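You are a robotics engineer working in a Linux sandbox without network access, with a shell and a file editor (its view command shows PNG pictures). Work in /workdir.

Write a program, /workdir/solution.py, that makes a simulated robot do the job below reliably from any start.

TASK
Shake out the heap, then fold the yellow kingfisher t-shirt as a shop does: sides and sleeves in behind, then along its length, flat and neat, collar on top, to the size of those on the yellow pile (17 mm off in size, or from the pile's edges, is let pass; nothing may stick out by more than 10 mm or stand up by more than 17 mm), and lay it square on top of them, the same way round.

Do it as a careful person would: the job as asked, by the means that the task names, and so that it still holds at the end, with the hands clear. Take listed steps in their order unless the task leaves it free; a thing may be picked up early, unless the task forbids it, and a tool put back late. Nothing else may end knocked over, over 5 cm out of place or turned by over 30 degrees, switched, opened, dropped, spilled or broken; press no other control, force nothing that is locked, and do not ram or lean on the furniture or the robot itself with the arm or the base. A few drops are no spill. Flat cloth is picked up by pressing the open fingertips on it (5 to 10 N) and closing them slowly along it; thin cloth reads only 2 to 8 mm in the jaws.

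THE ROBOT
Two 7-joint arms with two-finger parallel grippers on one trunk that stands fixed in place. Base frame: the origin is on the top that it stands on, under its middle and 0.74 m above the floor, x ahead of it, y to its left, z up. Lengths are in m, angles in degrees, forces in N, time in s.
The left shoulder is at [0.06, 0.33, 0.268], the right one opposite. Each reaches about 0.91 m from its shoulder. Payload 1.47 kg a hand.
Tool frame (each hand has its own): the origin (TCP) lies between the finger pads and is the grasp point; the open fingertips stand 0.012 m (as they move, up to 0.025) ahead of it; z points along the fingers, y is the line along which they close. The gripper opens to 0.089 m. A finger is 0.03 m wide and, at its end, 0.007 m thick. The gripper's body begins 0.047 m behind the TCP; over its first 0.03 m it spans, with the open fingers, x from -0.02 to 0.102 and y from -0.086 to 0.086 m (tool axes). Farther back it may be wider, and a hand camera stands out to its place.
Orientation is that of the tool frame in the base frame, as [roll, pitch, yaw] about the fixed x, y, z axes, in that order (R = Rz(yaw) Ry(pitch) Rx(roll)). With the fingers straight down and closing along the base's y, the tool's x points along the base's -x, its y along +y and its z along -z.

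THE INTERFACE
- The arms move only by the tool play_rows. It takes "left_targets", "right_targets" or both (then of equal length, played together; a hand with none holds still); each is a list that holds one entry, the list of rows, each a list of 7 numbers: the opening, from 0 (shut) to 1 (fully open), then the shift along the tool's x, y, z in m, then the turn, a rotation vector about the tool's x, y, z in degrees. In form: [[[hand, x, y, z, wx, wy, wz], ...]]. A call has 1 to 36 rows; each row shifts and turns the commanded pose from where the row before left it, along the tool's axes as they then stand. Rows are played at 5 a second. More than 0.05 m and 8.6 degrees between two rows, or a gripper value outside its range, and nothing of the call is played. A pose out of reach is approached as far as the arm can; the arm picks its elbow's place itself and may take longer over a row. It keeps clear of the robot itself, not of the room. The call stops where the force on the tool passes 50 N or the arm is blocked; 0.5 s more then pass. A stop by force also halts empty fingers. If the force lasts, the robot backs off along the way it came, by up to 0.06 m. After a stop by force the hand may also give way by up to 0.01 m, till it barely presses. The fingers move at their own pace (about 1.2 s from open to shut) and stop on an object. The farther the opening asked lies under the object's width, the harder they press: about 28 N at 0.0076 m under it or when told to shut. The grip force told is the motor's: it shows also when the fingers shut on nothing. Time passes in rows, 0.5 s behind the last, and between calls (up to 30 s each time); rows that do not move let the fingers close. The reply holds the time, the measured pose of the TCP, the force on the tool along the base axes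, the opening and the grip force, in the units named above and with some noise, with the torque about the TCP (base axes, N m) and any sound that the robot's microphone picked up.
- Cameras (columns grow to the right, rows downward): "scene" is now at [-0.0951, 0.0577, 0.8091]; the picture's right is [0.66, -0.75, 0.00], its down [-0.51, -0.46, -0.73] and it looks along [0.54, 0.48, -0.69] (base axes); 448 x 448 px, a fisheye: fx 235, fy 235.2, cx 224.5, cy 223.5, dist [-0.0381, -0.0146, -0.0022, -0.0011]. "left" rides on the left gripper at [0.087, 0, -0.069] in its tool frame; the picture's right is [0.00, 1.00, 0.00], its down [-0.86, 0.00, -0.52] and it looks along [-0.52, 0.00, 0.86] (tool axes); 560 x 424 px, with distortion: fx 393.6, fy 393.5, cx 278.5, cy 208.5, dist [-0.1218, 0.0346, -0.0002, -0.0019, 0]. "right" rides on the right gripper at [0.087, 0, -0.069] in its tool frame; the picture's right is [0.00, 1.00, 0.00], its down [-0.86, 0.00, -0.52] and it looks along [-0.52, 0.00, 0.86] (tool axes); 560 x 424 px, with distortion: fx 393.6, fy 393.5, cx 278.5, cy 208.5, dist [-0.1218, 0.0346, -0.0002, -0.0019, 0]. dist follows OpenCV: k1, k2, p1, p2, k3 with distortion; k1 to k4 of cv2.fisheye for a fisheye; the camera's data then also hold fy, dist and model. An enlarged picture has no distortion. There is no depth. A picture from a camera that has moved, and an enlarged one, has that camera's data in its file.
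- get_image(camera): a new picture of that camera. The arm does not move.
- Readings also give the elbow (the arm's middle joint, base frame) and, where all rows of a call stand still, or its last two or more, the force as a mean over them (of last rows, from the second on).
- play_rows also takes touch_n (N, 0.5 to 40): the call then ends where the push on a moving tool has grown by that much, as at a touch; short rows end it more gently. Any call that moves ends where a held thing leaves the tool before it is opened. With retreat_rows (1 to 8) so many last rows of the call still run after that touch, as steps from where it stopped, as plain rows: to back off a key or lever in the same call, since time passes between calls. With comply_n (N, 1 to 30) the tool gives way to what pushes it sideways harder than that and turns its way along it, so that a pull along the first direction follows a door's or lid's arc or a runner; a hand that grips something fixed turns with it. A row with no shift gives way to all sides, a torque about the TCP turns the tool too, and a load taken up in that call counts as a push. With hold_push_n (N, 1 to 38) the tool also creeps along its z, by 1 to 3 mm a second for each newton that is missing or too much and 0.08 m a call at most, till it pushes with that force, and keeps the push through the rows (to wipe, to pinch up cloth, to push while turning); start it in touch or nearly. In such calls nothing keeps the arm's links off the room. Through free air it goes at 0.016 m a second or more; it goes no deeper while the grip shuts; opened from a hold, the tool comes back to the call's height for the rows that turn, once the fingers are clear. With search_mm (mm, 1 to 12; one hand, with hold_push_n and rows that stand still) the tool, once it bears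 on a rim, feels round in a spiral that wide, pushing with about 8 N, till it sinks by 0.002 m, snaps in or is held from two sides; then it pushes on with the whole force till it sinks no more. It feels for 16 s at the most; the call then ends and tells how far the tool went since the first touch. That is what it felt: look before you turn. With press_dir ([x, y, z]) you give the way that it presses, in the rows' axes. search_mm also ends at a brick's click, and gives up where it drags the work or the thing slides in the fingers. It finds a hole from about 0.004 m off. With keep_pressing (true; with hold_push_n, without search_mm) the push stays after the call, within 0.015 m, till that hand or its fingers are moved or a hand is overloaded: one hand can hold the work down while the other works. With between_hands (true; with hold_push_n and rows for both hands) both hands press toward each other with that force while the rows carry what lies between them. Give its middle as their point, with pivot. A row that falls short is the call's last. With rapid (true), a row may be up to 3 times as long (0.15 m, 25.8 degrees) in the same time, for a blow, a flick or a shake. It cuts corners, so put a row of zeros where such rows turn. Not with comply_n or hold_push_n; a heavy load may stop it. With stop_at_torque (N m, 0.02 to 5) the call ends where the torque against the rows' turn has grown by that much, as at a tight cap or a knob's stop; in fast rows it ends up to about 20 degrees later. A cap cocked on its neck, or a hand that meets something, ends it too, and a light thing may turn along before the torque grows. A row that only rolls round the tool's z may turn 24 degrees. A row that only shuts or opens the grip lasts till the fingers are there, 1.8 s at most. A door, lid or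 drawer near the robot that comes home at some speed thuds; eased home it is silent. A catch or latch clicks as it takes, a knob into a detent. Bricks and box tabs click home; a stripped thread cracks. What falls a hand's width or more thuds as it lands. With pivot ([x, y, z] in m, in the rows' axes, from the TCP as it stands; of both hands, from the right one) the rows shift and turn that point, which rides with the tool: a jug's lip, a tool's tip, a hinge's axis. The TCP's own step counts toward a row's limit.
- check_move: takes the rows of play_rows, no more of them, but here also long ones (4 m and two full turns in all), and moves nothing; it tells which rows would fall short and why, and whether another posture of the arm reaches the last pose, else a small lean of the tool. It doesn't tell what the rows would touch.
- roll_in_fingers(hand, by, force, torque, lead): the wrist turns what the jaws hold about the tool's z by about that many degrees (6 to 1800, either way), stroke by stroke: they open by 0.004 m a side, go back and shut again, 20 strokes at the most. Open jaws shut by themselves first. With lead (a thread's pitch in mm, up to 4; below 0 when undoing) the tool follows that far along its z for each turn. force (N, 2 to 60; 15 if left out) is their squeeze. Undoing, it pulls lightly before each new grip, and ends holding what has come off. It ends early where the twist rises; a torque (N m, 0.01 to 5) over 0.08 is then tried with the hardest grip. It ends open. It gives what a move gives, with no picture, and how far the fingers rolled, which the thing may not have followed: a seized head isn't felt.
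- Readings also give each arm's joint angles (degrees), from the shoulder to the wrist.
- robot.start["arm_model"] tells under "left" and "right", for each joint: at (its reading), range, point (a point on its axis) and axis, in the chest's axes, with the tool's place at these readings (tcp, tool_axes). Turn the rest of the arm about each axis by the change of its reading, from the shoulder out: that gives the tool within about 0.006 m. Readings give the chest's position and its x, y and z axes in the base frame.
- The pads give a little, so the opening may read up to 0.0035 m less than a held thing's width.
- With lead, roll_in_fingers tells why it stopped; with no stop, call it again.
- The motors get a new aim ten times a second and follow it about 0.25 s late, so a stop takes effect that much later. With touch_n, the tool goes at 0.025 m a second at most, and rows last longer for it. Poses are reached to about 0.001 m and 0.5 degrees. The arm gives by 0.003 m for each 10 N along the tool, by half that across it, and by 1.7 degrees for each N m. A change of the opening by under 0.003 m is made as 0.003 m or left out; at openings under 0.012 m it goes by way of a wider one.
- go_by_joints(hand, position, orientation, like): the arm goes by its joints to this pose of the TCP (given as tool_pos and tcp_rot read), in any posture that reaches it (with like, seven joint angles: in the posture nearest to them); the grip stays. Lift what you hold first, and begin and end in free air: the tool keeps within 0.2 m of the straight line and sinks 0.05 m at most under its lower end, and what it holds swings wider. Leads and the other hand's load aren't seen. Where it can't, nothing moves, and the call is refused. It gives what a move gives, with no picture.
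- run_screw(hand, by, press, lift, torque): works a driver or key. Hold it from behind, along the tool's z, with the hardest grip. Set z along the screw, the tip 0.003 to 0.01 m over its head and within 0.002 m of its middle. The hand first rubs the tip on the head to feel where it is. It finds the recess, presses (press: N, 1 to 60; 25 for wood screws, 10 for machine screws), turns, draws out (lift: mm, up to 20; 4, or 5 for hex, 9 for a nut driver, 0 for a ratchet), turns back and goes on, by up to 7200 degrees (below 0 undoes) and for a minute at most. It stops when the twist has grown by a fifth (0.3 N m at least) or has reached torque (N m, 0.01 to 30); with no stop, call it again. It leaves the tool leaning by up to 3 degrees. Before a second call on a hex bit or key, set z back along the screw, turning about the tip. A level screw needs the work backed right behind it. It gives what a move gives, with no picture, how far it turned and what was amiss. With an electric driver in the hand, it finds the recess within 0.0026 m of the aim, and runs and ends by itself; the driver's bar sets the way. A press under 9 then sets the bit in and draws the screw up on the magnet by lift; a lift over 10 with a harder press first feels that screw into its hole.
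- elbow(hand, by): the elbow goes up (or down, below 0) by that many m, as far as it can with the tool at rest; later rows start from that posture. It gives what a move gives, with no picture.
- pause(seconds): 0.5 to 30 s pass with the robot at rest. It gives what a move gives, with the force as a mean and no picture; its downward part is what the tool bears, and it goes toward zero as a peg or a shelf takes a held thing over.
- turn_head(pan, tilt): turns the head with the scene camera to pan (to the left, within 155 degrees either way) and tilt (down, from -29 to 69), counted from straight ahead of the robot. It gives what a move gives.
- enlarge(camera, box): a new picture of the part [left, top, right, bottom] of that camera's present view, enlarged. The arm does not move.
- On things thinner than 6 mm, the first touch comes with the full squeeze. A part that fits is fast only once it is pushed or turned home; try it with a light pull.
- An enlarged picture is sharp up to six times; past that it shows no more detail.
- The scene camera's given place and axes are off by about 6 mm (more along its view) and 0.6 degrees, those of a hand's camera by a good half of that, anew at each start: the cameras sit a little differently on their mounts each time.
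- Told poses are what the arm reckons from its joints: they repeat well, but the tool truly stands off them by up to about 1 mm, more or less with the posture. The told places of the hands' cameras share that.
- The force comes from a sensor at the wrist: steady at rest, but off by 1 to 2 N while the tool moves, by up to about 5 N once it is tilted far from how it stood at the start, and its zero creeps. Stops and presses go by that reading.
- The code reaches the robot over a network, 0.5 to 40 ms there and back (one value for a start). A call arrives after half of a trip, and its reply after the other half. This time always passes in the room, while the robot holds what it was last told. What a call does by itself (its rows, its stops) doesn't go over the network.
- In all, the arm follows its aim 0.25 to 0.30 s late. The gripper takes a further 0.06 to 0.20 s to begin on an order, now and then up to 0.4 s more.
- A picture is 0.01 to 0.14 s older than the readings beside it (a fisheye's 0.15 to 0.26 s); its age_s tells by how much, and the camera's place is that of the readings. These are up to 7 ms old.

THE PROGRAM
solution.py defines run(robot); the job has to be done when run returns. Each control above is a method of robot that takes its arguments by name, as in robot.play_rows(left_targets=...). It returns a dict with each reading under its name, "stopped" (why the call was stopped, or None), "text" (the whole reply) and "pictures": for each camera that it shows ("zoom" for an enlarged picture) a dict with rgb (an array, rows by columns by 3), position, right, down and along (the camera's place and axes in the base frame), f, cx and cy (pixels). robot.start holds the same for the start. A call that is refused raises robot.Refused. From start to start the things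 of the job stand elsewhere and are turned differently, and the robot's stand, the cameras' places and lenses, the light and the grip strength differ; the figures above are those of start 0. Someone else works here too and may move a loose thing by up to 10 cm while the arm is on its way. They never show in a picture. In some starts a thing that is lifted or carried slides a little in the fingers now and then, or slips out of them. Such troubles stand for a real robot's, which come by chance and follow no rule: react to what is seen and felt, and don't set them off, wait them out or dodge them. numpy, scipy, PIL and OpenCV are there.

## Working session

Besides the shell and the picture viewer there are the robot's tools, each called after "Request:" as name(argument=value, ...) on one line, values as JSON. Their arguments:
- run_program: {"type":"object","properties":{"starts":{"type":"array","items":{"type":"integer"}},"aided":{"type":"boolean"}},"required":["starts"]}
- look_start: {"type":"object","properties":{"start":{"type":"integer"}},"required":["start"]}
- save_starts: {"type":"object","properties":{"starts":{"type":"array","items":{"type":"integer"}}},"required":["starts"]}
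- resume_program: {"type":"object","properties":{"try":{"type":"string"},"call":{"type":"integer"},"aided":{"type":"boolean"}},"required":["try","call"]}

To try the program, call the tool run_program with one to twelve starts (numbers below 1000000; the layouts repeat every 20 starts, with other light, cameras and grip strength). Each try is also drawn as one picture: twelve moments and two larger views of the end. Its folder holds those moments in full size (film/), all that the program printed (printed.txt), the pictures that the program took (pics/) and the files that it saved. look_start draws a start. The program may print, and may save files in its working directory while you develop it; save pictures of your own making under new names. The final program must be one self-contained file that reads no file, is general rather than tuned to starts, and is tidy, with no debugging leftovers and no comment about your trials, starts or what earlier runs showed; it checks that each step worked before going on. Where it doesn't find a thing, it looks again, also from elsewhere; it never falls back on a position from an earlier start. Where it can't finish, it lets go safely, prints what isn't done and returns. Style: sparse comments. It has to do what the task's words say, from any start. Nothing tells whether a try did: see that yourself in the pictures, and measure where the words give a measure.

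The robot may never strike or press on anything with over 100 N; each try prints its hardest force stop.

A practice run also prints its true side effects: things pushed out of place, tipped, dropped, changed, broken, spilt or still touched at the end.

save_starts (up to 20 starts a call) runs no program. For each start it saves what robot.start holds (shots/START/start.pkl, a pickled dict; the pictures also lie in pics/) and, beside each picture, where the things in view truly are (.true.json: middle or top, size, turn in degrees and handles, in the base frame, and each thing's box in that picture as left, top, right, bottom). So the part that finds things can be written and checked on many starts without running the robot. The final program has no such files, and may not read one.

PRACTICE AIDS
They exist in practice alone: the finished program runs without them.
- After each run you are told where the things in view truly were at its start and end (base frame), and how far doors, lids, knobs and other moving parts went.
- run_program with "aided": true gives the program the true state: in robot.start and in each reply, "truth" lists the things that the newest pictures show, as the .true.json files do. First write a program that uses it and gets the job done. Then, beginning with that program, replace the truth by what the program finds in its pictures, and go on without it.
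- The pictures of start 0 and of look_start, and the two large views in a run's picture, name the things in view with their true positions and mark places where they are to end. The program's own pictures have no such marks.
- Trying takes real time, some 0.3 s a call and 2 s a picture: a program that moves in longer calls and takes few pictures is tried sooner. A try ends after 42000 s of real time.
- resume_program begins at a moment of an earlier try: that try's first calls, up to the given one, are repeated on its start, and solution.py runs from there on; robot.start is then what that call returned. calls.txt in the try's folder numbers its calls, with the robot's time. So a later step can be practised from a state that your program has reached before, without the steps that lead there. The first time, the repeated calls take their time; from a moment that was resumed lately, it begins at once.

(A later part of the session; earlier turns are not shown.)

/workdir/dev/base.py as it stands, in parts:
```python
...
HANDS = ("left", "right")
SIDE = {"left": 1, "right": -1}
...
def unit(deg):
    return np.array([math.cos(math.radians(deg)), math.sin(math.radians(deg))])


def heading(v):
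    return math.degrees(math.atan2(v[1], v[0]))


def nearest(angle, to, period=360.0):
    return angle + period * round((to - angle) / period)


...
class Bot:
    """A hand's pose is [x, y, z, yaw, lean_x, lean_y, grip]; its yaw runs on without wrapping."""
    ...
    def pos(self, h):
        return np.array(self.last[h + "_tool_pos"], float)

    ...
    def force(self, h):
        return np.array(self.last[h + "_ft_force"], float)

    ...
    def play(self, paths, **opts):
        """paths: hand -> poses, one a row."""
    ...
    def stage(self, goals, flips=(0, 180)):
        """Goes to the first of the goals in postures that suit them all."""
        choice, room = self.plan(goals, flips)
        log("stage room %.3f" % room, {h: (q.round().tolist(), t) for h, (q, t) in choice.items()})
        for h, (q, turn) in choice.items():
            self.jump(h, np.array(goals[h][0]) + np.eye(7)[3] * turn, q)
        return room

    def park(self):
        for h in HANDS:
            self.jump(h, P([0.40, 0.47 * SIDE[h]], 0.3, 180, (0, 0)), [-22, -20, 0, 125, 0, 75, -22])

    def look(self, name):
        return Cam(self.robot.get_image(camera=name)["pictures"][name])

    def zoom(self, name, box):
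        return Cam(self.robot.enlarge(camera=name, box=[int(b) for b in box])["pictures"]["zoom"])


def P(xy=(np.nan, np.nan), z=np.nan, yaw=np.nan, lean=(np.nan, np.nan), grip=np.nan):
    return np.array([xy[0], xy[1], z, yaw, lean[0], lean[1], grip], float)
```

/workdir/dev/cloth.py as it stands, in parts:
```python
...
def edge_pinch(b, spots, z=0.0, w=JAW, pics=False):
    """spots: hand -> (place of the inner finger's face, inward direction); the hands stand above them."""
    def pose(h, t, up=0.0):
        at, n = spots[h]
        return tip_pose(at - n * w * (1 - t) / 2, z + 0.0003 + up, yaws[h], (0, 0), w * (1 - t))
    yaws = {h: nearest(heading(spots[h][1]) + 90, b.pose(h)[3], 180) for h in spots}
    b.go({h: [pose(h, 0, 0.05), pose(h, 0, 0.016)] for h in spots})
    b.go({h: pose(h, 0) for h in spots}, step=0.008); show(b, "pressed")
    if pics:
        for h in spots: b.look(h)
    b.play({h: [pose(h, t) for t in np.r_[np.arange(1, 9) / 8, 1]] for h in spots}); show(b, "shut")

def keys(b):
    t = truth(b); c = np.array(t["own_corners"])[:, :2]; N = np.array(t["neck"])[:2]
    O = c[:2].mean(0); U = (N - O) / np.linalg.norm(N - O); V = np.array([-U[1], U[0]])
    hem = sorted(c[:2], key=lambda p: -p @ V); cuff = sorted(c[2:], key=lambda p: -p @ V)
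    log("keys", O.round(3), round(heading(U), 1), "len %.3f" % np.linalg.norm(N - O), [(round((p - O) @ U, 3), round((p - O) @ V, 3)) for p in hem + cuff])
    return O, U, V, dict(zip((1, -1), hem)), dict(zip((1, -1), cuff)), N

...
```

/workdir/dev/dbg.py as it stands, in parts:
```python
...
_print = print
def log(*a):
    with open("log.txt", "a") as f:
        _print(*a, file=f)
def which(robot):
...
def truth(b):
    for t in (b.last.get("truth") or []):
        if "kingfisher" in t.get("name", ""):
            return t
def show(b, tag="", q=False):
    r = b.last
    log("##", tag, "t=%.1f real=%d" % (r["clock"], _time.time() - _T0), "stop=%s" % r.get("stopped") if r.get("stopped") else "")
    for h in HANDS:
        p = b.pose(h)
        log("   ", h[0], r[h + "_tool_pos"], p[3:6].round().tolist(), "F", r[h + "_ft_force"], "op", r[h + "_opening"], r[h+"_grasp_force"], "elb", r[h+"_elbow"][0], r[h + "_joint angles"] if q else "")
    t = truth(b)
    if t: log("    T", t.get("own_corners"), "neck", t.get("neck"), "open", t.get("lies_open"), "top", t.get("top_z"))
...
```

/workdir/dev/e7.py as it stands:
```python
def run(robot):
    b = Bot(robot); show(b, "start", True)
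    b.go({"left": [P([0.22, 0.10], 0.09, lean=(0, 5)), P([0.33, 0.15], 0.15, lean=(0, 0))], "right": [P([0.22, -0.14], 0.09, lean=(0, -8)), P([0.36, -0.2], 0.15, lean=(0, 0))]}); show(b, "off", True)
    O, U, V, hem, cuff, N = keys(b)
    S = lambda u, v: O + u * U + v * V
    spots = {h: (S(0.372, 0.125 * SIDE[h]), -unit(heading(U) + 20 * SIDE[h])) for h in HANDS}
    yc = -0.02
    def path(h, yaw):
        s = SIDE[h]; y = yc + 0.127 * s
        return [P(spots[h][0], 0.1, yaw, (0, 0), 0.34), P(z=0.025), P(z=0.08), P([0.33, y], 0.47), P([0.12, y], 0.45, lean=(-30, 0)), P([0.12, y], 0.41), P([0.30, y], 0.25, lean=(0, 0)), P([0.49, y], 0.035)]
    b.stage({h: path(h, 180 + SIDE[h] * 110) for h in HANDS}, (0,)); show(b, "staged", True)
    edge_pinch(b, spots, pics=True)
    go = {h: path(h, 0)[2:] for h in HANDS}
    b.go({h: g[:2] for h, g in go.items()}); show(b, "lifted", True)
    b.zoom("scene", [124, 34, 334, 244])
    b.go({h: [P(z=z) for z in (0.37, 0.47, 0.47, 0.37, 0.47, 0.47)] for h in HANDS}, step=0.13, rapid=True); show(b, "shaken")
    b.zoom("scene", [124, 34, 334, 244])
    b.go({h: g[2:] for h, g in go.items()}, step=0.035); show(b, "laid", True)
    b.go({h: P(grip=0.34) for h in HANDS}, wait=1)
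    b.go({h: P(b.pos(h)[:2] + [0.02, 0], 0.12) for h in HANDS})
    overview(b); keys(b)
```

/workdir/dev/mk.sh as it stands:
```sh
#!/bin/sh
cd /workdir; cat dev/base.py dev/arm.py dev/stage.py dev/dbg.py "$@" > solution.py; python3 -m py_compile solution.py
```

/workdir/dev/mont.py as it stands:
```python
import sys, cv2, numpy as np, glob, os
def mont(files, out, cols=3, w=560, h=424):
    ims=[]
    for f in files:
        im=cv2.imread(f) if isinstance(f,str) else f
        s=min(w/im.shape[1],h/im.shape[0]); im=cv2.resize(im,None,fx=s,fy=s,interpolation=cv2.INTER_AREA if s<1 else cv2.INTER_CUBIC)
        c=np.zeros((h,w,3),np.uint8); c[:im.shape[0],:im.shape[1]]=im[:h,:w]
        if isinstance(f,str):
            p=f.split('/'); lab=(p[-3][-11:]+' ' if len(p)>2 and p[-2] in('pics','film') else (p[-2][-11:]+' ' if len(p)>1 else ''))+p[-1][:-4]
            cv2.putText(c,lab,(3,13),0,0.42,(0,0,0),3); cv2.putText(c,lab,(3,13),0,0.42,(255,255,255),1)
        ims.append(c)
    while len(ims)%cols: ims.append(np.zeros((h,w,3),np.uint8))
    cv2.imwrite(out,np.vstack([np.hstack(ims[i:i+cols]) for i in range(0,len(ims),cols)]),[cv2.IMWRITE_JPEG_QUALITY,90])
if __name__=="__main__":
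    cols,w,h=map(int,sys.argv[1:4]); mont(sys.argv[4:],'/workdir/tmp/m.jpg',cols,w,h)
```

```bash
cd /workdir && cut -c1-200 runs/010_start0/log.txt; python3 dev/mont.py 3 600 500 $(ls runs/010_start0/pics/*.png | tail -n +2)
```

```text
## start t=65.9 real=0 
    l [0.1233, 0.1188, 0.075] [180.0, -0.0, 20.0] F [-0.3, -0.3, 0.1] op 0.0357 0.1 elb -0.0891 [17.8, -33.2, 63.6, 159.2, 27.0, 61.3, 53.5]
    r [0.1326, -0.1607, 0.0764] [97.0, 2.0, -27.0] F [0.1, -0.4, 0.2] op 0.0428 0.1 elb -0.1362 [12.9, -43.8, 70.1, 161.1, 30.0, 69.1, 131.2]
    T [[0.103, -0.167, 0.001], [0.106, 0.135, 0.002], [0.454, 0.143, 0.004], [0.414, -0.211, 0.006]] neck [0.506, -0.045, 0.002] open 0.89 top 0.032
## off t=68.6 real=2 
    l [0.3291, 0.15, 0.1497] [180.0, -0.0, 0.0] F [-0.2, -0.1, 0.2] op 0.0357 0.1 elb -0.032 [0.2, -26.5, 33.3, 152.1, 18.1, 52.1, 19.1]
    r [0.3595, -0.201, 0.1502] [97.0, -0.0, -0.0] F [0.0, -0.2, 0.3] op 0.0428 0.0 elb -0.0251 [-13.5, -26.9, 36.5, 151.5, 19.7, 52.5, 90.8]
    T [[0.103, -0.167, 0.001], [0.106, 0.135, 0.002], [0.454, 0.143, 0.004], [0.414, -0.211, 0.006]] neck [0.506, -0.045, 0.002] open 0.89 top 0.032
keys [ 0.104 -0.016] -4.1 len 0.403 [(np.float64(-0.009), np.float64(0.151)), (np.float64(0.009), np.float64(-0.151)), (np.float64(0.337), np.float64(0.184)), (np.float64(0.323), np.float64(-0.172))]
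stage room 0.027 {'left': ([6.0, 15.0, 25.0, 122.0, -9.0, 44.0, 147.0], np.float64(0.0)), 'right': ([22.0, 5.0, 0.0, 134.0, -0.0, 41.0, 132.0], np.float64(0.0))}
## staged t=74.4 real=6 
    l [0.4849, 0.0824, 0.1001] [290.0, -0.0, -0.0] F [-0.1, -0.2, 0.1] op 0.0357 0.1 elb 0.181 [6.5, 15.5, 24.6, 121.7, -8.9, 44.5, 146.8]
    r [0.4671, -0.167, 0.1] [70.0, 0.0, -0.0] F [0.2, -0.3, 0.6] op 0.0428 0.0 elb 0.135 [15.0, 5.4, 7.0, 133.6, -1.3, 41.1, 133.0]
    T [[0.103, -0.167, 0.001], [0.106, 0.135, 0.002], [0.454, 0.143, 0.004], [0.414, -0.211, 0.006]] neck [0.506, -0.045, 0.002] open 0.89 top 0.032
## pressed t=77.0 real=16 
    l [0.5004, 0.0854, 0.0272] [286.0, 0.0, 0.0] F [-0.9, -0.3, 4.3] op 0.0299 0.5 elb 0.229 
    r [0.481, -0.174, 0.0273] [66.0, 0.0, 0.0] F [-0.7, 0.4, 2.8] op 0.0299 0.4 elb 0.1899 
    T [[0.103, -0.167, 0.001], [0.106, 0.135, 0.002], [0.457, 0.143, 0.003], [0.415, -0.21, 0.006]] neck [0.507, -0.045, 0.003] open 0.9 top 0.033
## shut t=79.4 real=38 
    l [0.4866, 0.0813, 0.0269] [286.0, 0.0, 0.0] F [0.4, 0.2, 3.6] op 0.0 0.1 elb 0.222 
    r [0.4673, -0.1681, 0.0268] [66.0, 0.0, 0.0] F [0.4, -0.6, 3.1] op 0.0 0.5 elb 0.1831 
    T [[0.103, -0.167, 0.001], [0.106, 0.135, 0.002], [0.457, 0.143, 0.003], [0.416, -0.21, 0.006]] neck [0.508, -0.045, 0.002] open 0.9 top 0.033
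## lifted t=82.9 real=46 
    l [0.3311, 0.1067, 0.4697] [285.0, 0.0, 0.0] F [-0.6, -0.2, 0.2] op 0.0 0.1 elb 0.003 [7.7, -20.0, 22.9, 94.6, 7.7, 103.9, 136.7]
    r [0.3315, -0.1487, 0.4697] [66.0, -0.0, 0.0] F [-0.3, -0.1, 0.2] op 0.0 0.1 elb -0.0068 [16.8, -23.1, 11.3, 98.5, 4.8, 104.2, 142.6]
    T [[0.103, -0.167, 0.001], [0.106, 0.135, 0.002], [0.457, 0.143, 0.003], [0.415, -0.211, 0.006]] neck [0.508, -0.045, 0.002] open 0.9 top 0.033
## shaken t=85.4 real=49 
    l [0.33, 0.1064, 0.4696] [285.0, 0.0, 0.0] F [0.0, -0.1, 0.3] op 0.0 0.1 elb 0.001 
    r [0.3316, -0.1488, 0.47] [66.0, -0.0, 0.0] F [-0.2, -0.2, 0.0] op 0.0 0.1 elb -0.0058 
    T [[0.103, -0.167, 0.001], [0.106, 0.135, 0.002], [0.457, 0.143, 0.003], [0.415, -0.211, 0.006]] neck [0.508, -0.045, 0.002] open 0.9 top 0.033
## laid t=91.7 real=60 
    l [0.49, 0.1066, 0.0357] [286.0, 0.0, -0.0] F [-0.3, -0.1, 0.2] op 0.0 0.1 elb 0.2231 [-3.6, 24.2, 31.0, 124.8, -21.0, 35.8, 147.9]
    r [0.4899, -0.1462, 0.0359] [66.0, 0.0, -0.0] F [-0.1, -0.2, 0.1] op 0.0 0.1 elb 0.2 [8.0, 19.0, 14.9, 129.0, -9.2, 33.1, 143.9]
    T [[0.103, -0.167, 0.001], [0.106, 0.135, 0.002], [0.457, 0.143, 0.003], [0.415, -0.211, 0.006]] neck [0.508, -0.045, 0.002] open 0.9 top 0.033
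## overview t=105.4 real=84 
    l [0.4003, 0.4696, 0.2997] [180.0, -0.0, -0.0] F [-0.3, -0.2, 0.3] op 0.0299 0.2 elb 0.0049 
    r [0.2606, -0.0301, 0.5201] [180.0, 31.0, 0.0] F [-0.2, -1.3, -0.4] op 0.0299 0.0 elb 0.035 
    T [[0.103, -0.167, 0.001], [0.106, 0.135, 0.002], [0.457, 0.143, 0.003], [0.415, -0.211, 0.006]] neck [0.508, -0.045, 0.002] open 0.9 top 0.033
keys [ 0.104 -0.016] -4.1 len 0.405 [(np.float64(-0.009), np.float64(0.151)), (np.float64(0.009), np.float64(-0.151)), (np.float64(0.34), np.float64(0.184)), (np.float64(0.324), np.float64(-0.172))]
```

View /workdir/tmp/m.jpg

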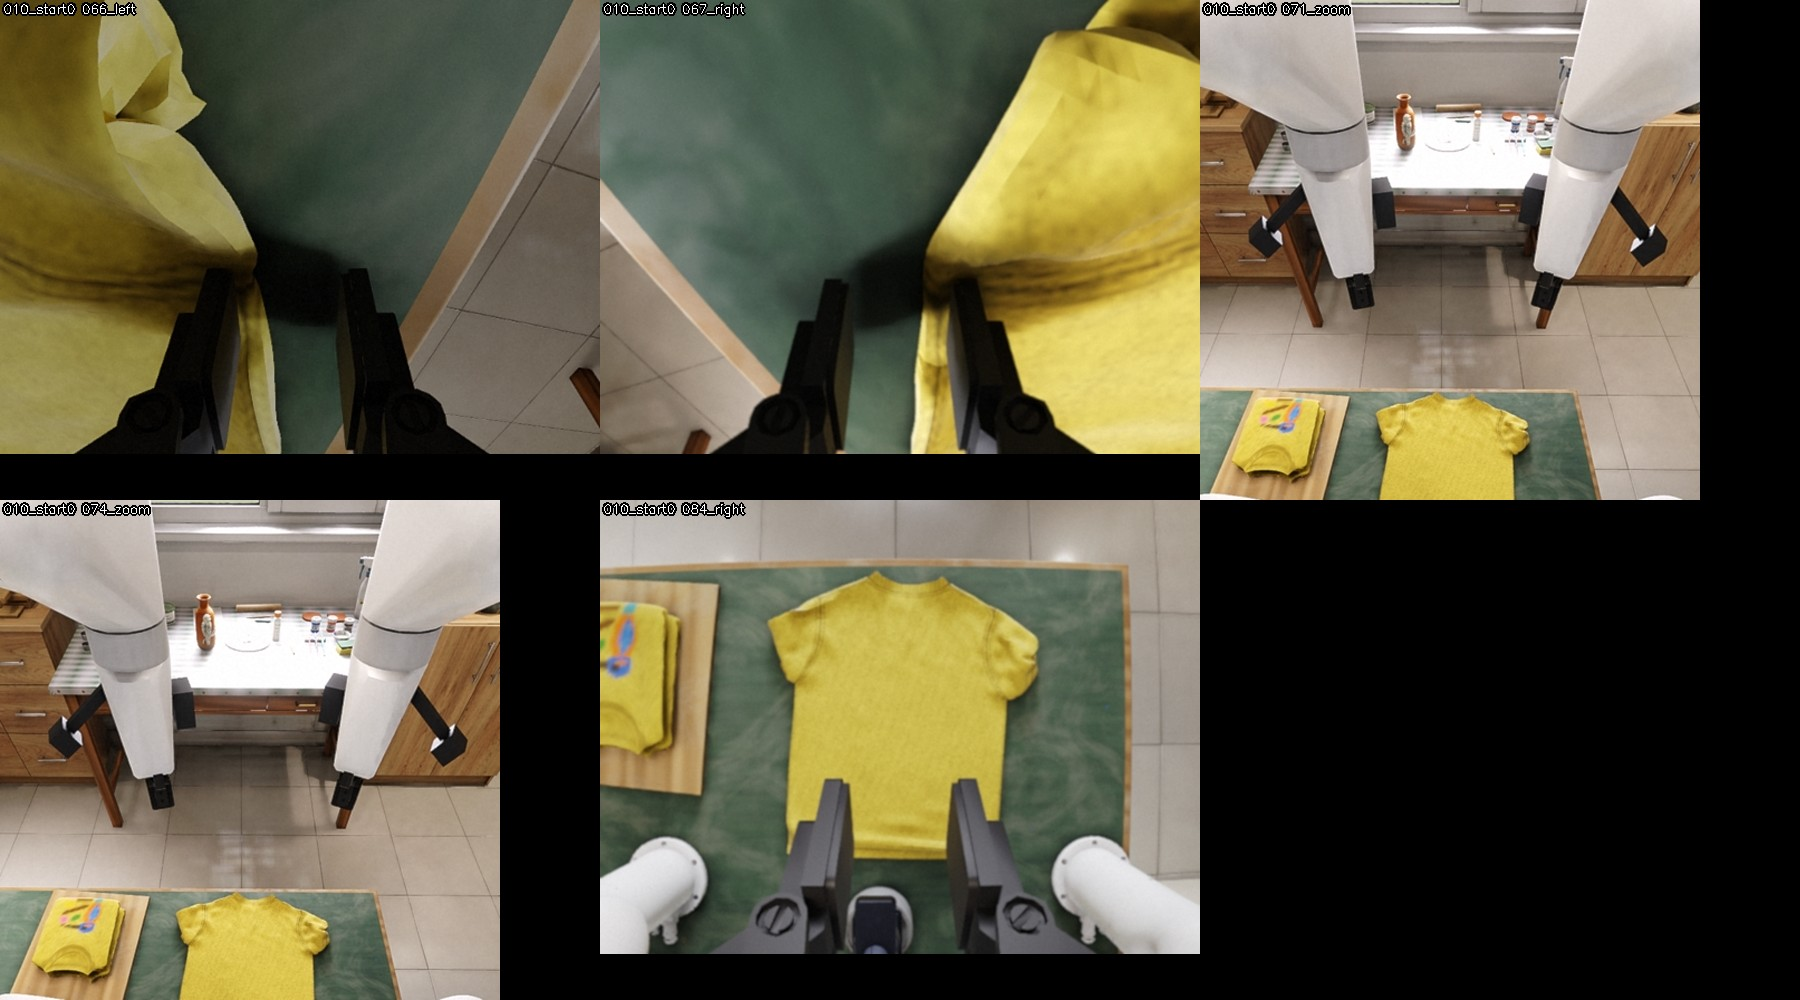

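```bash
cd /workdir && python3 - <<'EOF'
s=open('dev/cloth.py').read()
s=s.replace("z + 0.0003 + up, yaws","z - 0.001 - extra[h] + up, yaws")
s=s.replace("    yaws = {h: nearest(heading(spots","    extra = dict.fromkeys(spots, 0.0)\n    yaws = {h: nearest(heading(spots")
s=s.replace("    b.play({h: [pose(h, t) for t in np.r_[np.arange(1, 9) / 8, 1]] for h in spots})","    extra = {h: np.clip((7 - b.force(h)[2]) / 2500, -0.004, 0.004) for h in spots}\n    b.play({h: [pose(h, t) for t in np.r_[np.arange(0, 9) / 8, 1]] for h in spots})")
open('dev/cloth.py','w').write(s)
s=open('dev/e7.py').read()
s=s.replace("S(0.372, 0.125","S(0.363, 0.125")
s=s.replace("    go = {h","    if min(map(b.opening, HANDS)) < 0.001: return\n    go = {h")
open('dev/e7.py','w').write(s)
s=open('dev/dbg.py').read()
s=s.replace("def log(*a):\n","def log(*a):\n    a = [str(x).replace('np.float64', '') for x in a]\n")
open('dev/dbg.py','w').write(s)
EOF
dev/mk.sh dev/cloth.py dev/e7.py
```

```text
(no output)
```

Request:
resume_program(try="runs/006_start0", call=45, aided=true)

```text
start 0: the program ran to its end; ended at 103 s after 19 calls; force stops 0; side effects: none; picture: runs/011_start0/film.png
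truly, at the start (base frame, m): yellow kingfisher t-shirt middle [0.281, 0.093, 0.032], its own corners (two of the hem, then the upper outer ends) [[0.285, 0.014, 0.001], [0.276, 0.086, 0.001], [0.379, 0.142, 0.001], [0.204, 0.038, 0.001]], the middle of its top edge [0.303, 0.177, 0.005], 21% lying open; folded yellow t-shirt middle [0.368, 0.393, 0.043], turned 86.0 degrees; folded yellow t-shirt middle [0.358, 0.394, 0.022], turned 84.0 degrees; shirt ware board middle [0.363, 0.389, 0.006], turned 85.0 degrees
truly, at the end (base frame, m): yellow kingfisher t-shirt middle [0.322, -0.024, 0.005], its own corners (two of the hem, then the upper outer ends) [[0.096, -0.183, 0.01], [0.095, 0.135, 0.003], [0.416, 0.151, 0.008], [0.407, -0.179, 0.01]], the middle of its top edge [0.519, -0.02, 0.004], 95% lying open; folded yellow t-shirt middle [0.368, 0.393, 0.043], turned 86.0 degrees; folded yellow t-shirt middle [0.358, 0.394, 0.022], turned 84.0 degrees; shirt ware board middle [0.363, 0.389, 0.006], turned 85.0 degrees
```

```bash
cd /workdir && cut -c1-170 runs/011_start0/log.txt | tail -n +14; python3 dev/mont.py 3 600 500 $(ls runs/011_start0/pics/*.png | tail -n +2)
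```

```text
    T [[0.103, -0.167, 0.001], [0.106, 0.135, 0.002], [0.454, 0.143, 0.004], [0.414, -0.211, 0.006]] neck [0.506, -0.045, 0.002] open 0.89 top 0.032
## pressed t=76.4 real=19 
    l [0.4911, 0.0862, 0.0271] [286.0, -0.0, 0.0] F [-1.1, 0.9, 7.8] op 0.0299 0.7 elb 0.224 
    r [0.4724, -0.1727, 0.027] [66.0, 0.0, 0.0] F [-0.9, -0.7, 7.3] op 0.0299 0.5 elb 0.1859 
    T [[0.103, -0.167, 0.001], [0.106, 0.135, 0.002], [0.455, 0.143, 0.003], [0.414, -0.21, 0.006]] neck [0.506, -0.045, 0.002] open 0.89 top 0.032
## shut t=79.0 real=51 
    l [0.4773, 0.0817, 0.0271] [286.0, 0.0, 0.0] F [1.4, 0.3, 5.9] op 0.0024 6.7 elb 0.2159 
    r [0.4599, -0.1665, 0.027] [66.0, 0.0, 0.0] F [1.4, -0.8, 5.5] op 0.0024 6.4 elb 0.1791 
    T [[0.103, -0.167, 0.001], [0.106, 0.135, 0.002], [0.456, 0.143, 0.003], [0.414, -0.21, 0.005]] neck [0.507, -0.045, 0.002] open 0.89 top 0.032
## lifted t=82.5 real=90 
    l [0.3275, 0.1072, 0.4679] [286.0, 0.0, 0.0] F [-0.2, -0.4, -0.2] op 0.0024 6.1 elb -0.003 [7.3, -21.1, 23.0, 95.7, 8.2, 103.5, 136.7]
    r [0.3302, -0.1469, 0.4687] [66.0, 0.0, 0.0] F [0.6, 0.0, -0.1] op 0.0024 6.0 elb -0.011 [15.1, -23.5, 12.7, 98.9, 5.4, 103.9, 142.2]
    T [[0.285, -0.164, 0.056], [0.309, 0.13, 0.051], [0.386, 0.128, 0.364], [0.355, -0.19, 0.363]] neck [0.372, -0.019, 0.426] open 0.17 top 0.454
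## shaken t=84.4 real=105 
    l [0.3279, 0.1075, 0.4709] [286.0, 0.0, -0.0] F [-0.3, -0.3, 0.1] op 0.0024 6.1 elb -0.0021 
    r [0.3298, -0.1466, 0.4707] [66.0, 0.0, 0.0] F [-0.2, 0.3, -0.3] op 0.0024 5.8 elb -0.0089 
    T [[0.283, -0.167, 0.055], [0.313, 0.132, 0.051], [0.379, 0.119, 0.364], [0.342, -0.18, 0.358]] neck [0.371, -0.02, 0.426] open 0.16 top 0.456
## laid t=89.9 real=154 
    l [0.4892, 0.1069, 0.0339] [286.0, -0.0, 0.0] F [-0.3, -0.3, 0.5] op 0.0024 6.4 elb 0.2231 [-2.6, 24.4, 30.0, 124.5, -20.4, 36.1, 147.6]
    r [0.4895, -0.1484, 0.0334] [66.0, -0.0, -0.0] F [-0.6, 0.0, -0.2] op 0.0024 5.5 elb 0.2019 [6.6, 19.4, 15.9, 129.0, -9.5, 33.0, 144.0]
    T [[0.096, -0.183, 0.01], [0.095, 0.135, 0.003], [0.416, 0.15, 0.008], [0.407, -0.178, 0.01]] neck [0.519, -0.02, 0.005] open 0.94 top 0.033
## overview t=102.8 real=174 
    l [0.4005, 0.47, 0.3003] [180.0, -0.0, -0.0] F [-0.4, -0.1, 0.3] op 0.0303 0.0 elb 0.006 
    r [0.2605, -0.0297, 0.52] [180.0, 31.0, -0.0] F [-0.1, -1.4, -0.1] op 0.0303 0.0 elb 0.0349 
    T [[0.096, -0.183, 0.01], [0.095, 0.135, 0.003], [0.416, 0.151, 0.008], [0.407, -0.179, 0.01]] neck [0.519, -0.02, 0.004] open 0.95 top 0.033
keys [ 0.096 -0.024] 0.5 len 0.424 [((0.001), (0.159)), ((-0.001), (-0.159)), ((0.322), (0.172)), ((0.31), (-0.158))]
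```

View /workdir/tmp/m.jpg

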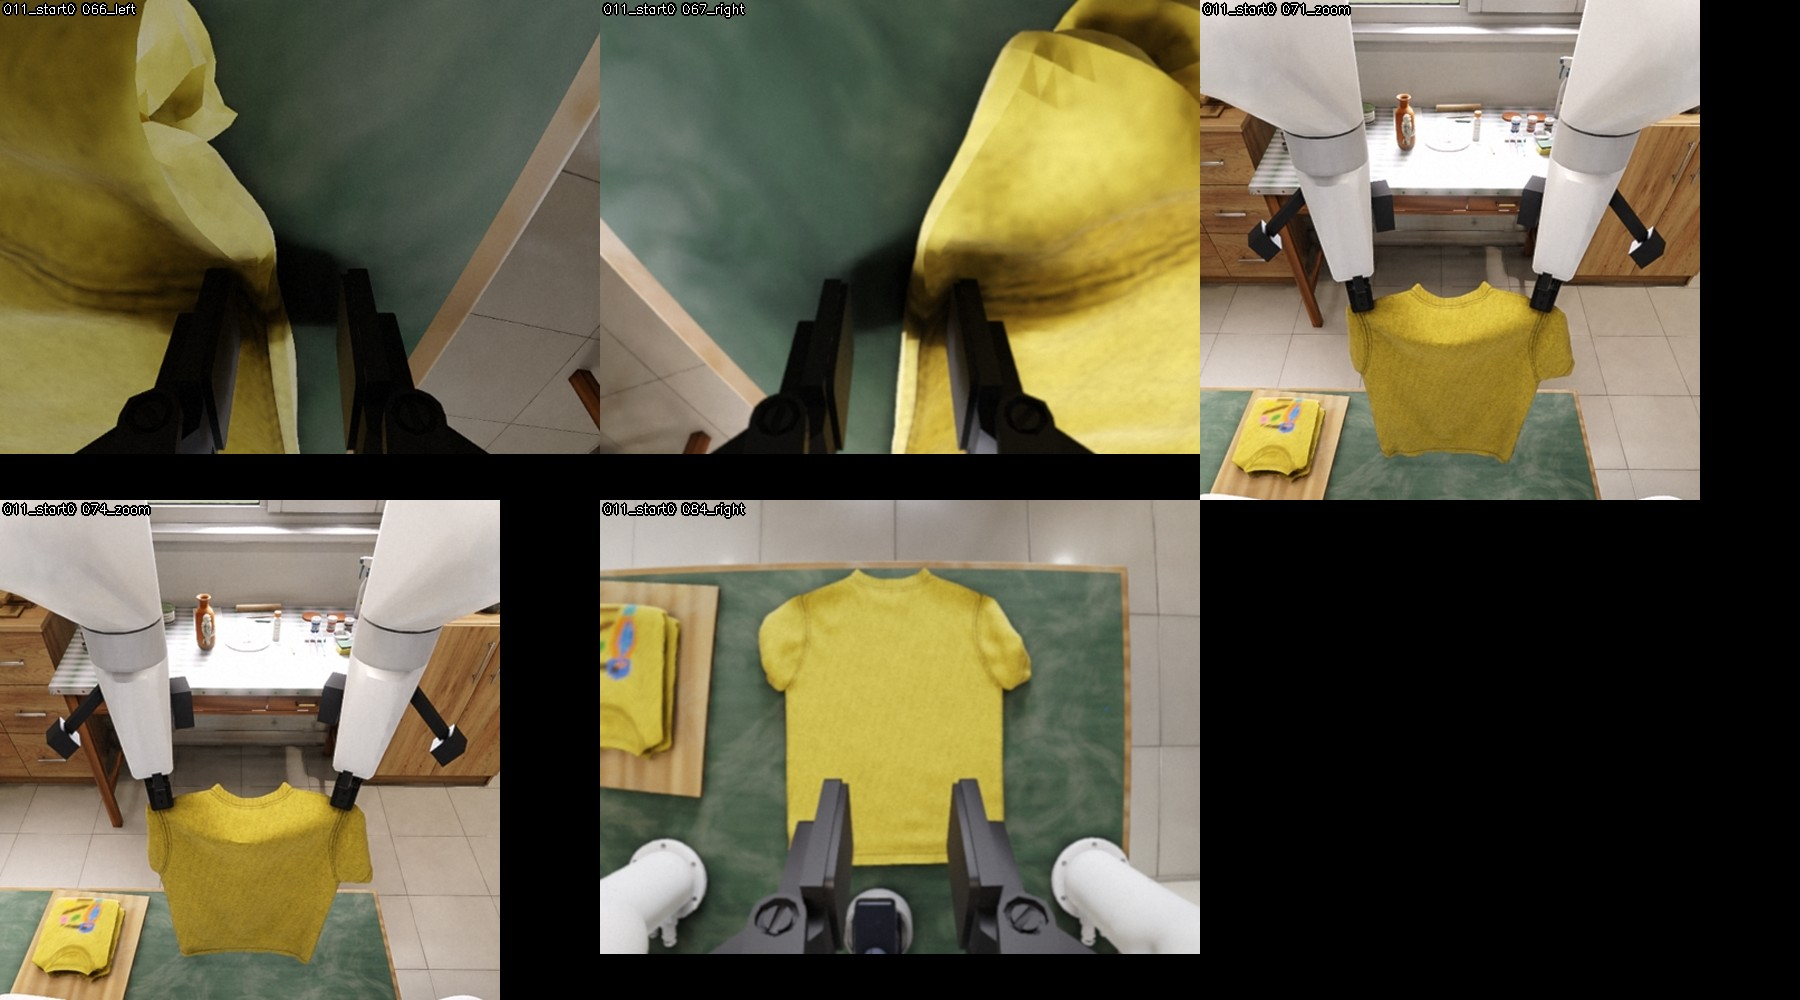

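```bash
cd /workdir
cat > dev/e8.py <<'EOF'

def run(robot):
    b = Bot(robot); show(b, "start", True)
    t = truth(b); c = np.array(t["own_corners"])[:2, :2]; c = c[np.argsort(-c[:, 1])]
    V = (c[0] - c[1]) / np.linalg.norm(c[0] - c[1]); U = np.array([V[1], -V[0]])
    spots = {h: (c[i] + 0.013 * U - SIDE[h] * 0.017 * V, U) for i, h in enumerate(HANDS)}
    w = np.linalg.norm(c[0] - c[1]) / 2 - 0.017; yc = -0.02
    def path(h):
        y = yc + w * SIDE[h]
        return [P(spots[h][0], 0.1, 180 + 90 * SIDE[h], (0, 0), 0.34), P(z=0.025), P(z=0.08), P([0.45, y], 0.5, lean=(10, 0)), P([0.55, y], 0.45, lean=(20, 0)), P([0.35, y], 0.25, lean=(0, 0)), P([0.135, y], 0.035, lean=(-35, 0))]
    b.stage({h: path(h) for h in HANDS}, (0,)); show(b, "staged", True)
    edge_pinch(b, spots, pics=True)
    if min(map(b.opening, HANDS)) < 0.001: return
    go = {h: path(h)[2:] for h in HANDS}
    b.go({h: g[:2] for h, g in go.items()}); show(b, "lifted", True)
    b.zoom("scene", [134, 24, 314, 204])
    b.go({h: [P(z=z) for z in (0.40, 0.5, 0.5, 0.40, 0.5, 0.5)] for h in HANDS}, step=0.13, rapid=True); show(b, "shaken")
    b.zoom("scene", [134, 24, 314, 204])
    b.go({h: P([0.45, yc + (w - 0.02) * SIDE[h]], yaw=180 + SIDE[h] * 55) for h in HANDS}, wait=3); show(b, "curved")
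    b.zoom("scene", [134, 24, 314, 204])
    b.go({h: [P([0.56, yc + (w - 0.02) * SIDE[h]], 0.46, lean=(20, 0)), P([0.45, yc + (w - 0.02) * SIDE[h]], 0.35, lean=(10, 0))] for h in HANDS}, step=0.03); show(b, "half")
    b.zoom("scene", [134, 64, 314, 244])
    b.go({h: [P([0.35, yc + w * SIDE[h]], 0.25, 180 + 90 * SIDE[h], lean=(0, 0)), g[-1]] for h, g in go.items()}, step=0.035); show(b, "laid", True)
    b.go({h: P(grip=0.34) for h in HANDS}, wait=1)
    b.go({h: P(z=0.12) for h in HANDS})
    b.go({h: P([0.3, 0.2 * SIDE[h]], 0.2, lean=(0, 0)) for h in HANDS})
    b.park(); b.zoom("scene", [124, 134, 334, 344]); keys(b)
EOF
dev/mk.sh dev/cloth.py dev/e8.py
```

```text
(no output)
```

Request:
resume_program(try="runs/004_start0", call=27, aided=true)

```text
start 0: the program ran to its end; ended at 76 s after 22 calls; force stops 0; side effects: none; picture: runs/012_start0/film.png
truly, at the start (base frame, m): yellow kingfisher t-shirt middle [0.281, 0.093, 0.032], its own corners (two of the hem, then the upper outer ends) [[0.285, 0.014, 0.001], [0.276, 0.086, 0.001], [0.379, 0.142, 0.001], [0.204, 0.038, 0.001]], the middle of its top edge [0.303, 0.177, 0.005], 21% lying open; folded yellow t-shirt middle [0.368, 0.393, 0.043], turned 86.0 degrees; folded yellow t-shirt middle [0.358, 0.394, 0.022], turned 84.0 degrees; shirt ware board middle [0.363, 0.389, 0.006], turned 85.0 degrees
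truly, at the end (base frame, m): yellow kingfisher t-shirt middle [0.333, -0.028, 0.005], its own corners (two of the hem, then the upper outer ends) [[0.106, -0.18, 0.011], [0.111, 0.136, 0.01], [0.41, 0.166, 0.006], [0.395, -0.178, 0.006]], the middle of its top edge [0.53, -0.032, 0.002], 94% lying open; folded yellow t-shirt middle [0.368, 0.393, 0.043], turned 86.0 degrees; folded yellow t-shirt middle [0.358, 0.394, 0.022], turned 84.0 degrees; shirt ware board middle [0.363, 0.389, 0.006], turned 85.0 degrees
```

```bash
cd /workdir && d=$(ls -d runs/* | tail -1); cut -c1-170 $d/log.txt; python3 dev/mont.py 4 480 448 $(ls $d/pics/*.png | tail -n +2)
```

```text
## start t=41.7 real=0 
    l [0.4215, 0.4497, 0.3001] [270.0, -0.0, 0.0] F [-0.1, -0.2, 0.2] op 0.0357 0.1 elb 0.0409 [-55.3, -22.8, 31.0, 124.0, 11.8, 76.0, 61.3]
    r [0.4204, -0.4499, 0.2993] [90.0, 0.0, 0.0] F [-0.2, 0.0, 0.0] op 0.0354 0.1 elb 0.0368 [-51.8, -22.3, 28.0, 124.4, 10.7, 75.7, 61.7]
    T [[0.292, -0.175, 0.002], [0.297, 0.13, 0.002], [0.523, 0.194, 0.009], [0.511, -0.258, 0.006]] neck [0.421, -0.031, 0.006] open 0.64 top 0.028
stage room 0.026 {'left': ([41.0, -14.0, 0.0, 155.0, 0.0, 39.0, 131.0], (0.0)), 'right': ([-11.0, -30.0, 50.0, 159.0, 32.0, 46.0, 101.0], (0.0))}
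## staged t=46.0 real=3 
    l [0.3096, 0.1128, 0.0996] [270.0, -0.0, -0.0] F [-0.1, -0.1, 0.1] op 0.0357 0.1 elb 0.043 [38.8, -14.0, 2.3, 155.1, 1.1, 39.0, 130.3]
    r [0.3055, -0.1577, 0.0991] [90.0, 0.0, -0.0] F [0.3, -0.2, 0.2] op 0.0354 0.0 elb -0.0459 [-10.8, -29.6, 49.7, 159.5, 31.8, 45.3, 101.4]
    T [[0.292, -0.175, 0.002], [0.297, 0.13, 0.002], [0.523, 0.194, 0.009], [0.511, -0.258, 0.006]] neck [0.421, -0.031, 0.006] open 0.64 top 0.028
## pressed t=48.8 real=17 
    l [0.2959, 0.1119, 0.0268] [269.0, 0.0, 0.0] F [0.0, 0.6, 6.2] op 0.0299 0.4 elb 0.092 
    r [0.2913, -0.158, 0.0267] [89.0, 0.0, 0.0] F [0.4, -1.7, 7.2] op 0.0309 0.9 elb 0.0369 
    T [[0.285, -0.178, 0.002], [0.298, 0.131, 0.004], [0.523, 0.194, 0.009], [0.511, -0.258, 0.006]] neck [0.421, -0.031, 0.006] open 0.64 top 0.028
## shut t=51.3 real=43 
    l [0.3104, 0.1116, 0.027] [269.0, 0.0, 0.0] F [-1.8, -0.6, 7.5] op 0.0024 10.1 elb 0.101 
    r [0.3057, -0.1578, 0.0271] [89.0, 0.0, 0.0] F [-1.9, -0.6, 9.3] op 0.0031 9.7 elb 0.0547 
    T [[0.302, -0.175, 0.001], [0.311, 0.129, 0.006], [0.523, 0.194, 0.009], [0.511, -0.258, 0.006]] neck [0.421, -0.031, 0.006] open 0.63 top 0.028
## lifted t=55.0 real=75 
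    l [0.4516, 0.1142, 0.4995] [269.0, 10.0, 0.0] F [-0.3, -0.2, 0.1] op 0.002 9.6 elb 0.0819 [31.4, -5.0, 0.4, 79.4, -5.1, 97.2, 119.6]
    r [0.4509, -0.1561, 0.4998] [89.0, 10.0, 0.0] F [0.0, -0.1, -0.7] op 0.0031 9.4 elb 0.0501 [-24.5, -12.9, 41.0, 83.5, 6.0, 97.0, 109.0]
    T [[0.453, -0.174, 0.475], [0.455, 0.132, 0.48], [0.439, 0.148, 0.127], [0.435, -0.207, 0.148]] neck [0.453, -0.019, 0.066] open 0.13 top 0.489
## shaken t=56.9 real=91 
    l [0.4513, 0.1143, 0.5002] [269.0, 10.0, -0.0] F [-0.1, -0.3, 0.0] op 0.0024 10.3 elb 0.082 
    r [0.4502, -0.1565, 0.5008] [89.0, 10.0, 0.0] F [-0.3, -0.3, -0.5] op 0.0031 9.7 elb 0.0472 
    T [[0.452, -0.174, 0.475], [0.455, 0.132, 0.481], [0.444, 0.143, 0.125], [0.428, -0.191, 0.141]] neck [0.479, -0.035, 0.061] open 0.14 top 0.49
## curved t=59.8 real=114 
    l [0.4507, 0.0957, 0.4999] [235.0, 10.0, -0.0] F [0.2, -0.1, -0.1] op 0.002 9.4 elb 0.0899 
    r [0.4505, -0.1362, 0.5009] [125.0, 10.0, -0.0] F [0.0, -0.3, -0.2] op 0.0031 9.4 elb 0.059 
    T [[0.463, -0.153, 0.477], [0.464, 0.111, 0.482], [0.453, 0.147, 0.129], [0.449, -0.184, 0.142]] neck [0.466, -0.031, 0.055] open 0.17 top 0.491
## half t=62.3 real=135 
    l [0.4492, 0.0952, 0.3493] [235.0, 10.0, 0.0] F [-0.1, -0.6, -0.3] op 0.002 9.4 elb 0.0551 
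    r [0.4501, -0.1353, 0.3495] [125.0, 10.0, 0.0] F [-0.4, -0.3, -0.3] op 0.0031 9.8 elb 0.0061 
    T [[0.463, -0.152, 0.326], [0.463, 0.11, 0.332], [0.497, 0.154, 0.007], [0.491, -0.167, 0.006]] neck [0.563, -0.024, -0.074] open 0.32 top 0.339
## laid t=65.7 real=169 
    l [0.1342, 0.1171, 0.0359] [270.0, -35.0, 0.0] F [-0.2, 0.0, 0.2] op 0.002 8.9 elb 0.0831 [43.2, -2.9, 6.3, 159.8, 33.5, 52.8, 111.9]
    r [0.1334, -0.1562, 0.0357] [90.0, -35.0, -0.0] F [0.7, 1.7, 0.5] op 0.0027 8.5 elb 0.0351 [-10.7, -12.2, 56.5, 163.8, 39.6, 59.3, 100.7]
    T [[0.118, -0.174, 0.017], [0.123, 0.135, 0.02], [0.41, 0.166, 0.006], [0.395, -0.178, 0.006]] neck [0.53, -0.032, 0.002] open 0.92 top 0.03
keys [ 0.108 -0.022] -1.4 len 0.422 [((-0.001), (0.158)), ((0.001), (-0.158)), ((0.297), (0.195)), ((0.29), (-0.149))]
```

View /workdir/tmp/m.jpg

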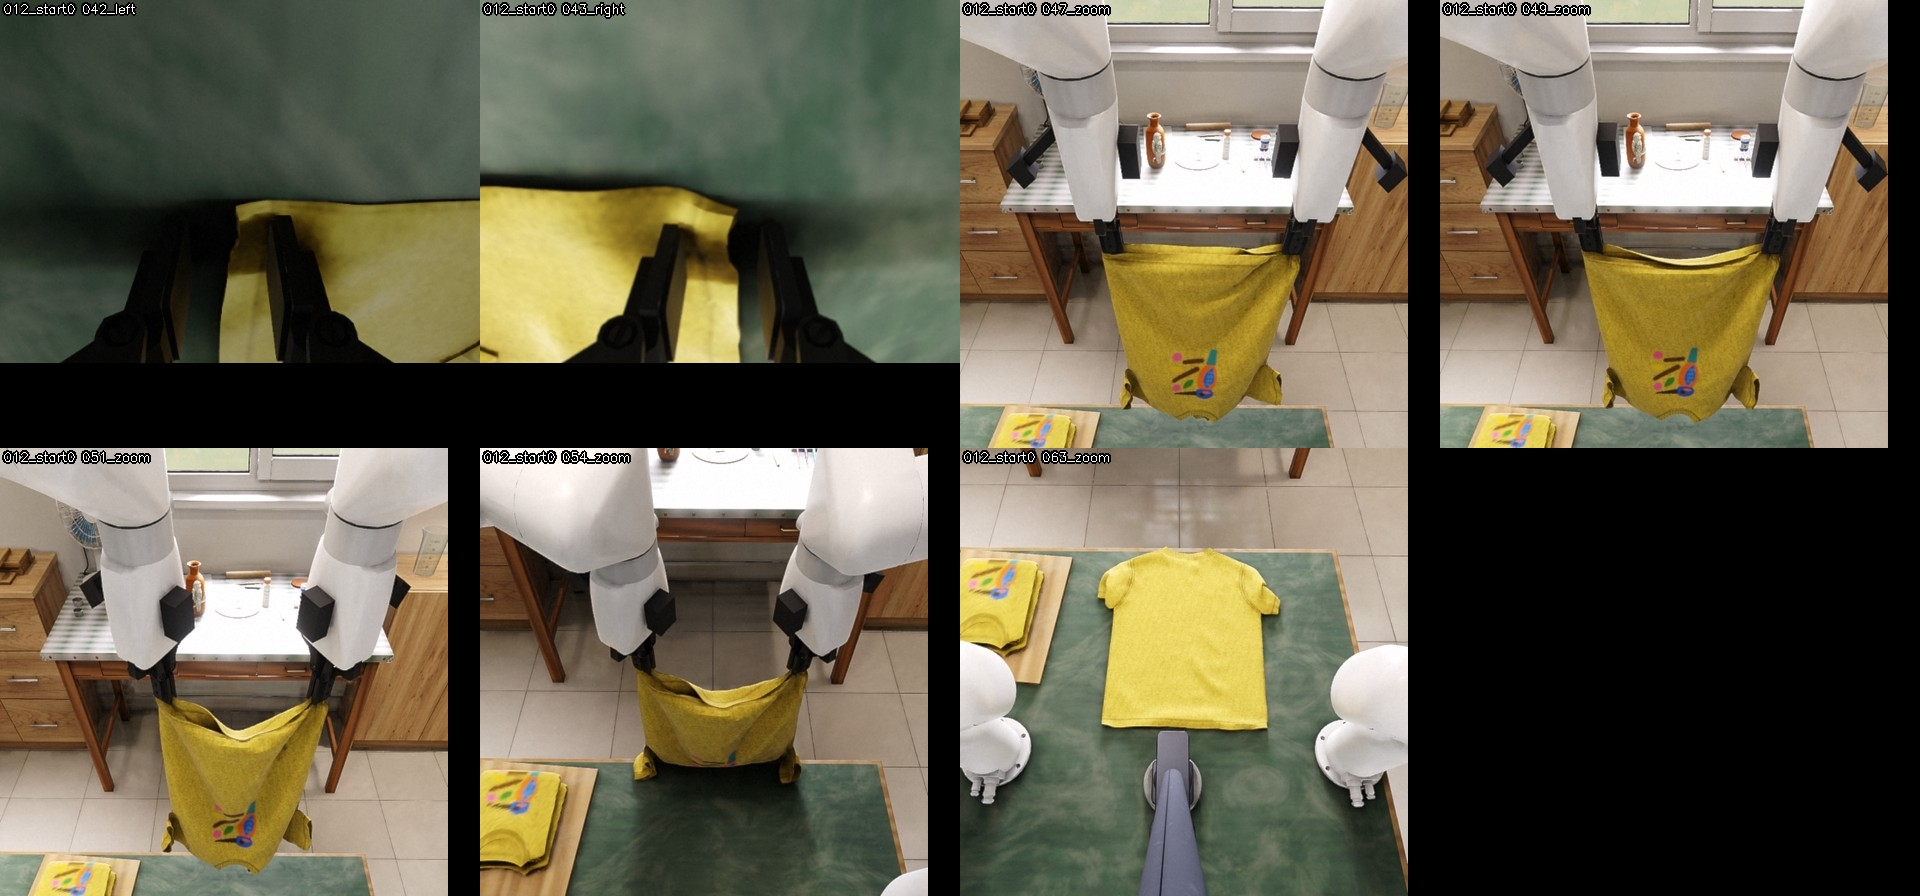

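```bash
cd /workdir
cat > dev/e9.py <<'EOF'

def run(robot):
    b = Bot(robot); show(b, "start", True)
    b.go({"left": [P([0.22, 0.10], 0.09, lean=(0, 5)), P([0.33, 0.15], 0.15, lean=(0, 0))], "right": [P([0.22, -0.14], 0.09, lean=(0, -8)), P([0.36, -0.2], 0.15, lean=(0, 0))]})
    O, U, V, hem, cuff, N = keys(b)
    S = lambda u, v: O + u * U + v * V
    spots = {h: (S(0.352, 0.148 * SIDE[h]), -unit(heading(U) + 28 * SIDE[h])) for h in HANDS}
    def path(h):
        s = SIDE[h]
        return [P(spots[h][0], 0.1, 176 + 118 * s, (0, 0), 0.34), P(z=0.025), P(S(0.31, 0.15 * s), 0.16), P(S(0.32, 0.155 * s), 0.12), P(S(0.345, 0.09 * s), 0.04), P(S(0.355, 0.152 * s), 0.035)]
    b.stage({h: path(h) for h in HANDS}, (0,)); show(b, "staged", True)
    edge_pinch(b, spots, pics=True)
    if min(map(b.opening, HANDS)) < 0.001: return
    for k in range(2, 6):
        b.go({h: path(h)[k] for h in HANDS}, step=0.03); show(b, "step %d" % k)
        if k != 3:
            b.look("left"); b.look("right")
    b.go({h: P(grip=0.34) for h in HANDS}, wait=1)
    b.go({h: P(b.pos(h)[:2] + [0.02, 0], 0.12) for h in HANDS})
    b.park(); b.zoom("scene", [154, 144, 314, 304]); keys(b)
EOF
dev/mk.sh dev/cloth.py dev/e9.py
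cat > dev/last.sh <<'EOF'
#!/bin/sh
cd /workdir; d=$(ls -d runs/* | tail -1); echo $d; cut -c1-${4:-170} $d/log.txt | grep -v "^    [lr] .*XXX"; python3 dev/mont.py $1 $2 $3 $(ls $d/pics/*.png | tail -n +2)
EOF
chmod +x dev/last.sh
```

```text
(no output)
```

Request:
resume_program(try="runs/006_start0", call=45, aided=true)

```text
start 0: the program ran to its end; ended at 96 s after 23 calls; force stops 0; side effects: none; picture: runs/013_start0/film.png
truly, at the start (base frame, m): yellow kingfisher t-shirt middle [0.281, 0.093, 0.032], its own corners (two of the hem, then the upper outer ends) [[0.285, 0.014, 0.001], [0.276, 0.086, 0.001], [0.379, 0.142, 0.001], [0.204, 0.038, 0.001]], the middle of its top edge [0.303, 0.177, 0.005], 21% lying open; folded yellow t-shirt middle [0.368, 0.393, 0.043], turned 86.0 degrees; folded yellow t-shirt middle [0.358, 0.394, 0.022], turned 84.0 degrees; shirt ware board middle [0.363, 0.389, 0.006], turned 85.0 degrees
truly, at the end (base frame, m): yellow kingfisher t-shirt middle [0.318, -0.032, 0.004], its own corners (two of the hem, then the upper outer ends) [[0.103, -0.167, 0.001], [0.107, 0.136, 0.002], [0.434, 0.191, 0.007], [0.393, -0.255, 0.015]], the middle of its top edge [0.511, -0.046, 0.002], 93% lying open; folded yellow t-shirt middle [0.368, 0.393, 0.043], turned 86.0 degrees; folded yellow t-shirt middle [0.358, 0.394, 0.022], turned 84.0 degrees; shirt ware board middle [0.363, 0.389, 0.006], turned 85.0 degrees
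```

```bash
cd /workdir && dev/last.sh 3 500 380 | grep -v "^    [lr] "
```

```text
runs/013_start0
## start t=65.9 real=0 
    T [[0.103, -0.167, 0.001], [0.106, 0.135, 0.002], [0.454, 0.143, 0.004], [0.414, -0.211, 0.006]] neck [0.506, -0.045, 0.002] open 0.89 top 0.032
keys [ 0.104 -0.016] -4.1 len 0.403 [((-0.009), (0.151)), ((0.009), (-0.151)), ((0.337), (0.184)), ((0.323), (-0.172))]
stage room 0.041 {'left': ([29.0, 9.0, 0.0, 128.0, 0.0, 42.0, 143.0], (0.0)), 'right': ([20.0, 1.0, 0.0, 140.0, -0.0, 40.0, 142.0], (0.0))}
## staged t=74.3 real=6 
    T [[0.103, -0.167, 0.001], [0.106, 0.135, 0.002], [0.454, 0.143, 0.004], [0.414, -0.211, 0.006]] neck [0.506, -0.045, 0.002] open 0.89 top 0.032
## pressed t=76.3 real=18 
    T [[0.103, -0.167, 0.001], [0.106, 0.135, 0.002], [0.454, 0.143, 0.003], [0.414, -0.211, 0.005]] neck [0.506, -0.045, 0.002] open 0.89 top 0.032
## shut t=78.9 real=43 
    T [[0.103, -0.167, 0.001], [0.106, 0.135, 0.002], [0.456, 0.143, 0.003], [0.414, -0.211, 0.005]] neck [0.507, -0.045, 0.002] open 0.89 top 0.032
## step 2 t=81.2 real=59 
    T [[0.103, -0.167, 0.001], [0.107, 0.136, 0.002], [0.442, 0.146, 0.073], [0.406, -0.223, 0.079]] neck [0.474, -0.042, 0.118] open 0.8 top 0.146
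## step 3 t=82.3 real=65 
    T [[0.103, -0.167, 0.001], [0.107, 0.136, 0.002], [0.449, 0.148, 0.032], [0.41, -0.227, 0.037]] neck [0.477, -0.043, 0.091] open 0.82 top 0.109
## step 4 t=83.6 real=74 
    T [[0.103, -0.167, 0.001], [0.107, 0.136, 0.002], [0.451, 0.13, 0.007], [0.417, -0.21, 0.015]] neck [0.511, -0.045, 0.002] open 0.84 top 0.029
## step 5 t=84.8 real=84 
    T [[0.103, -0.167, 0.001], [0.107, 0.136, 0.002], [0.434, 0.191, 0.007], [0.393, -0.255, 0.015]] neck [0.511, -0.046, 0.003] open 0.93 top 0.027
keys [ 0.105 -0.016] -4.3 len 0.407 [((-0.009), (0.151)), ((0.009), (-0.151)), ((0.313), (0.231)), ((0.305), (-0.217))]
```

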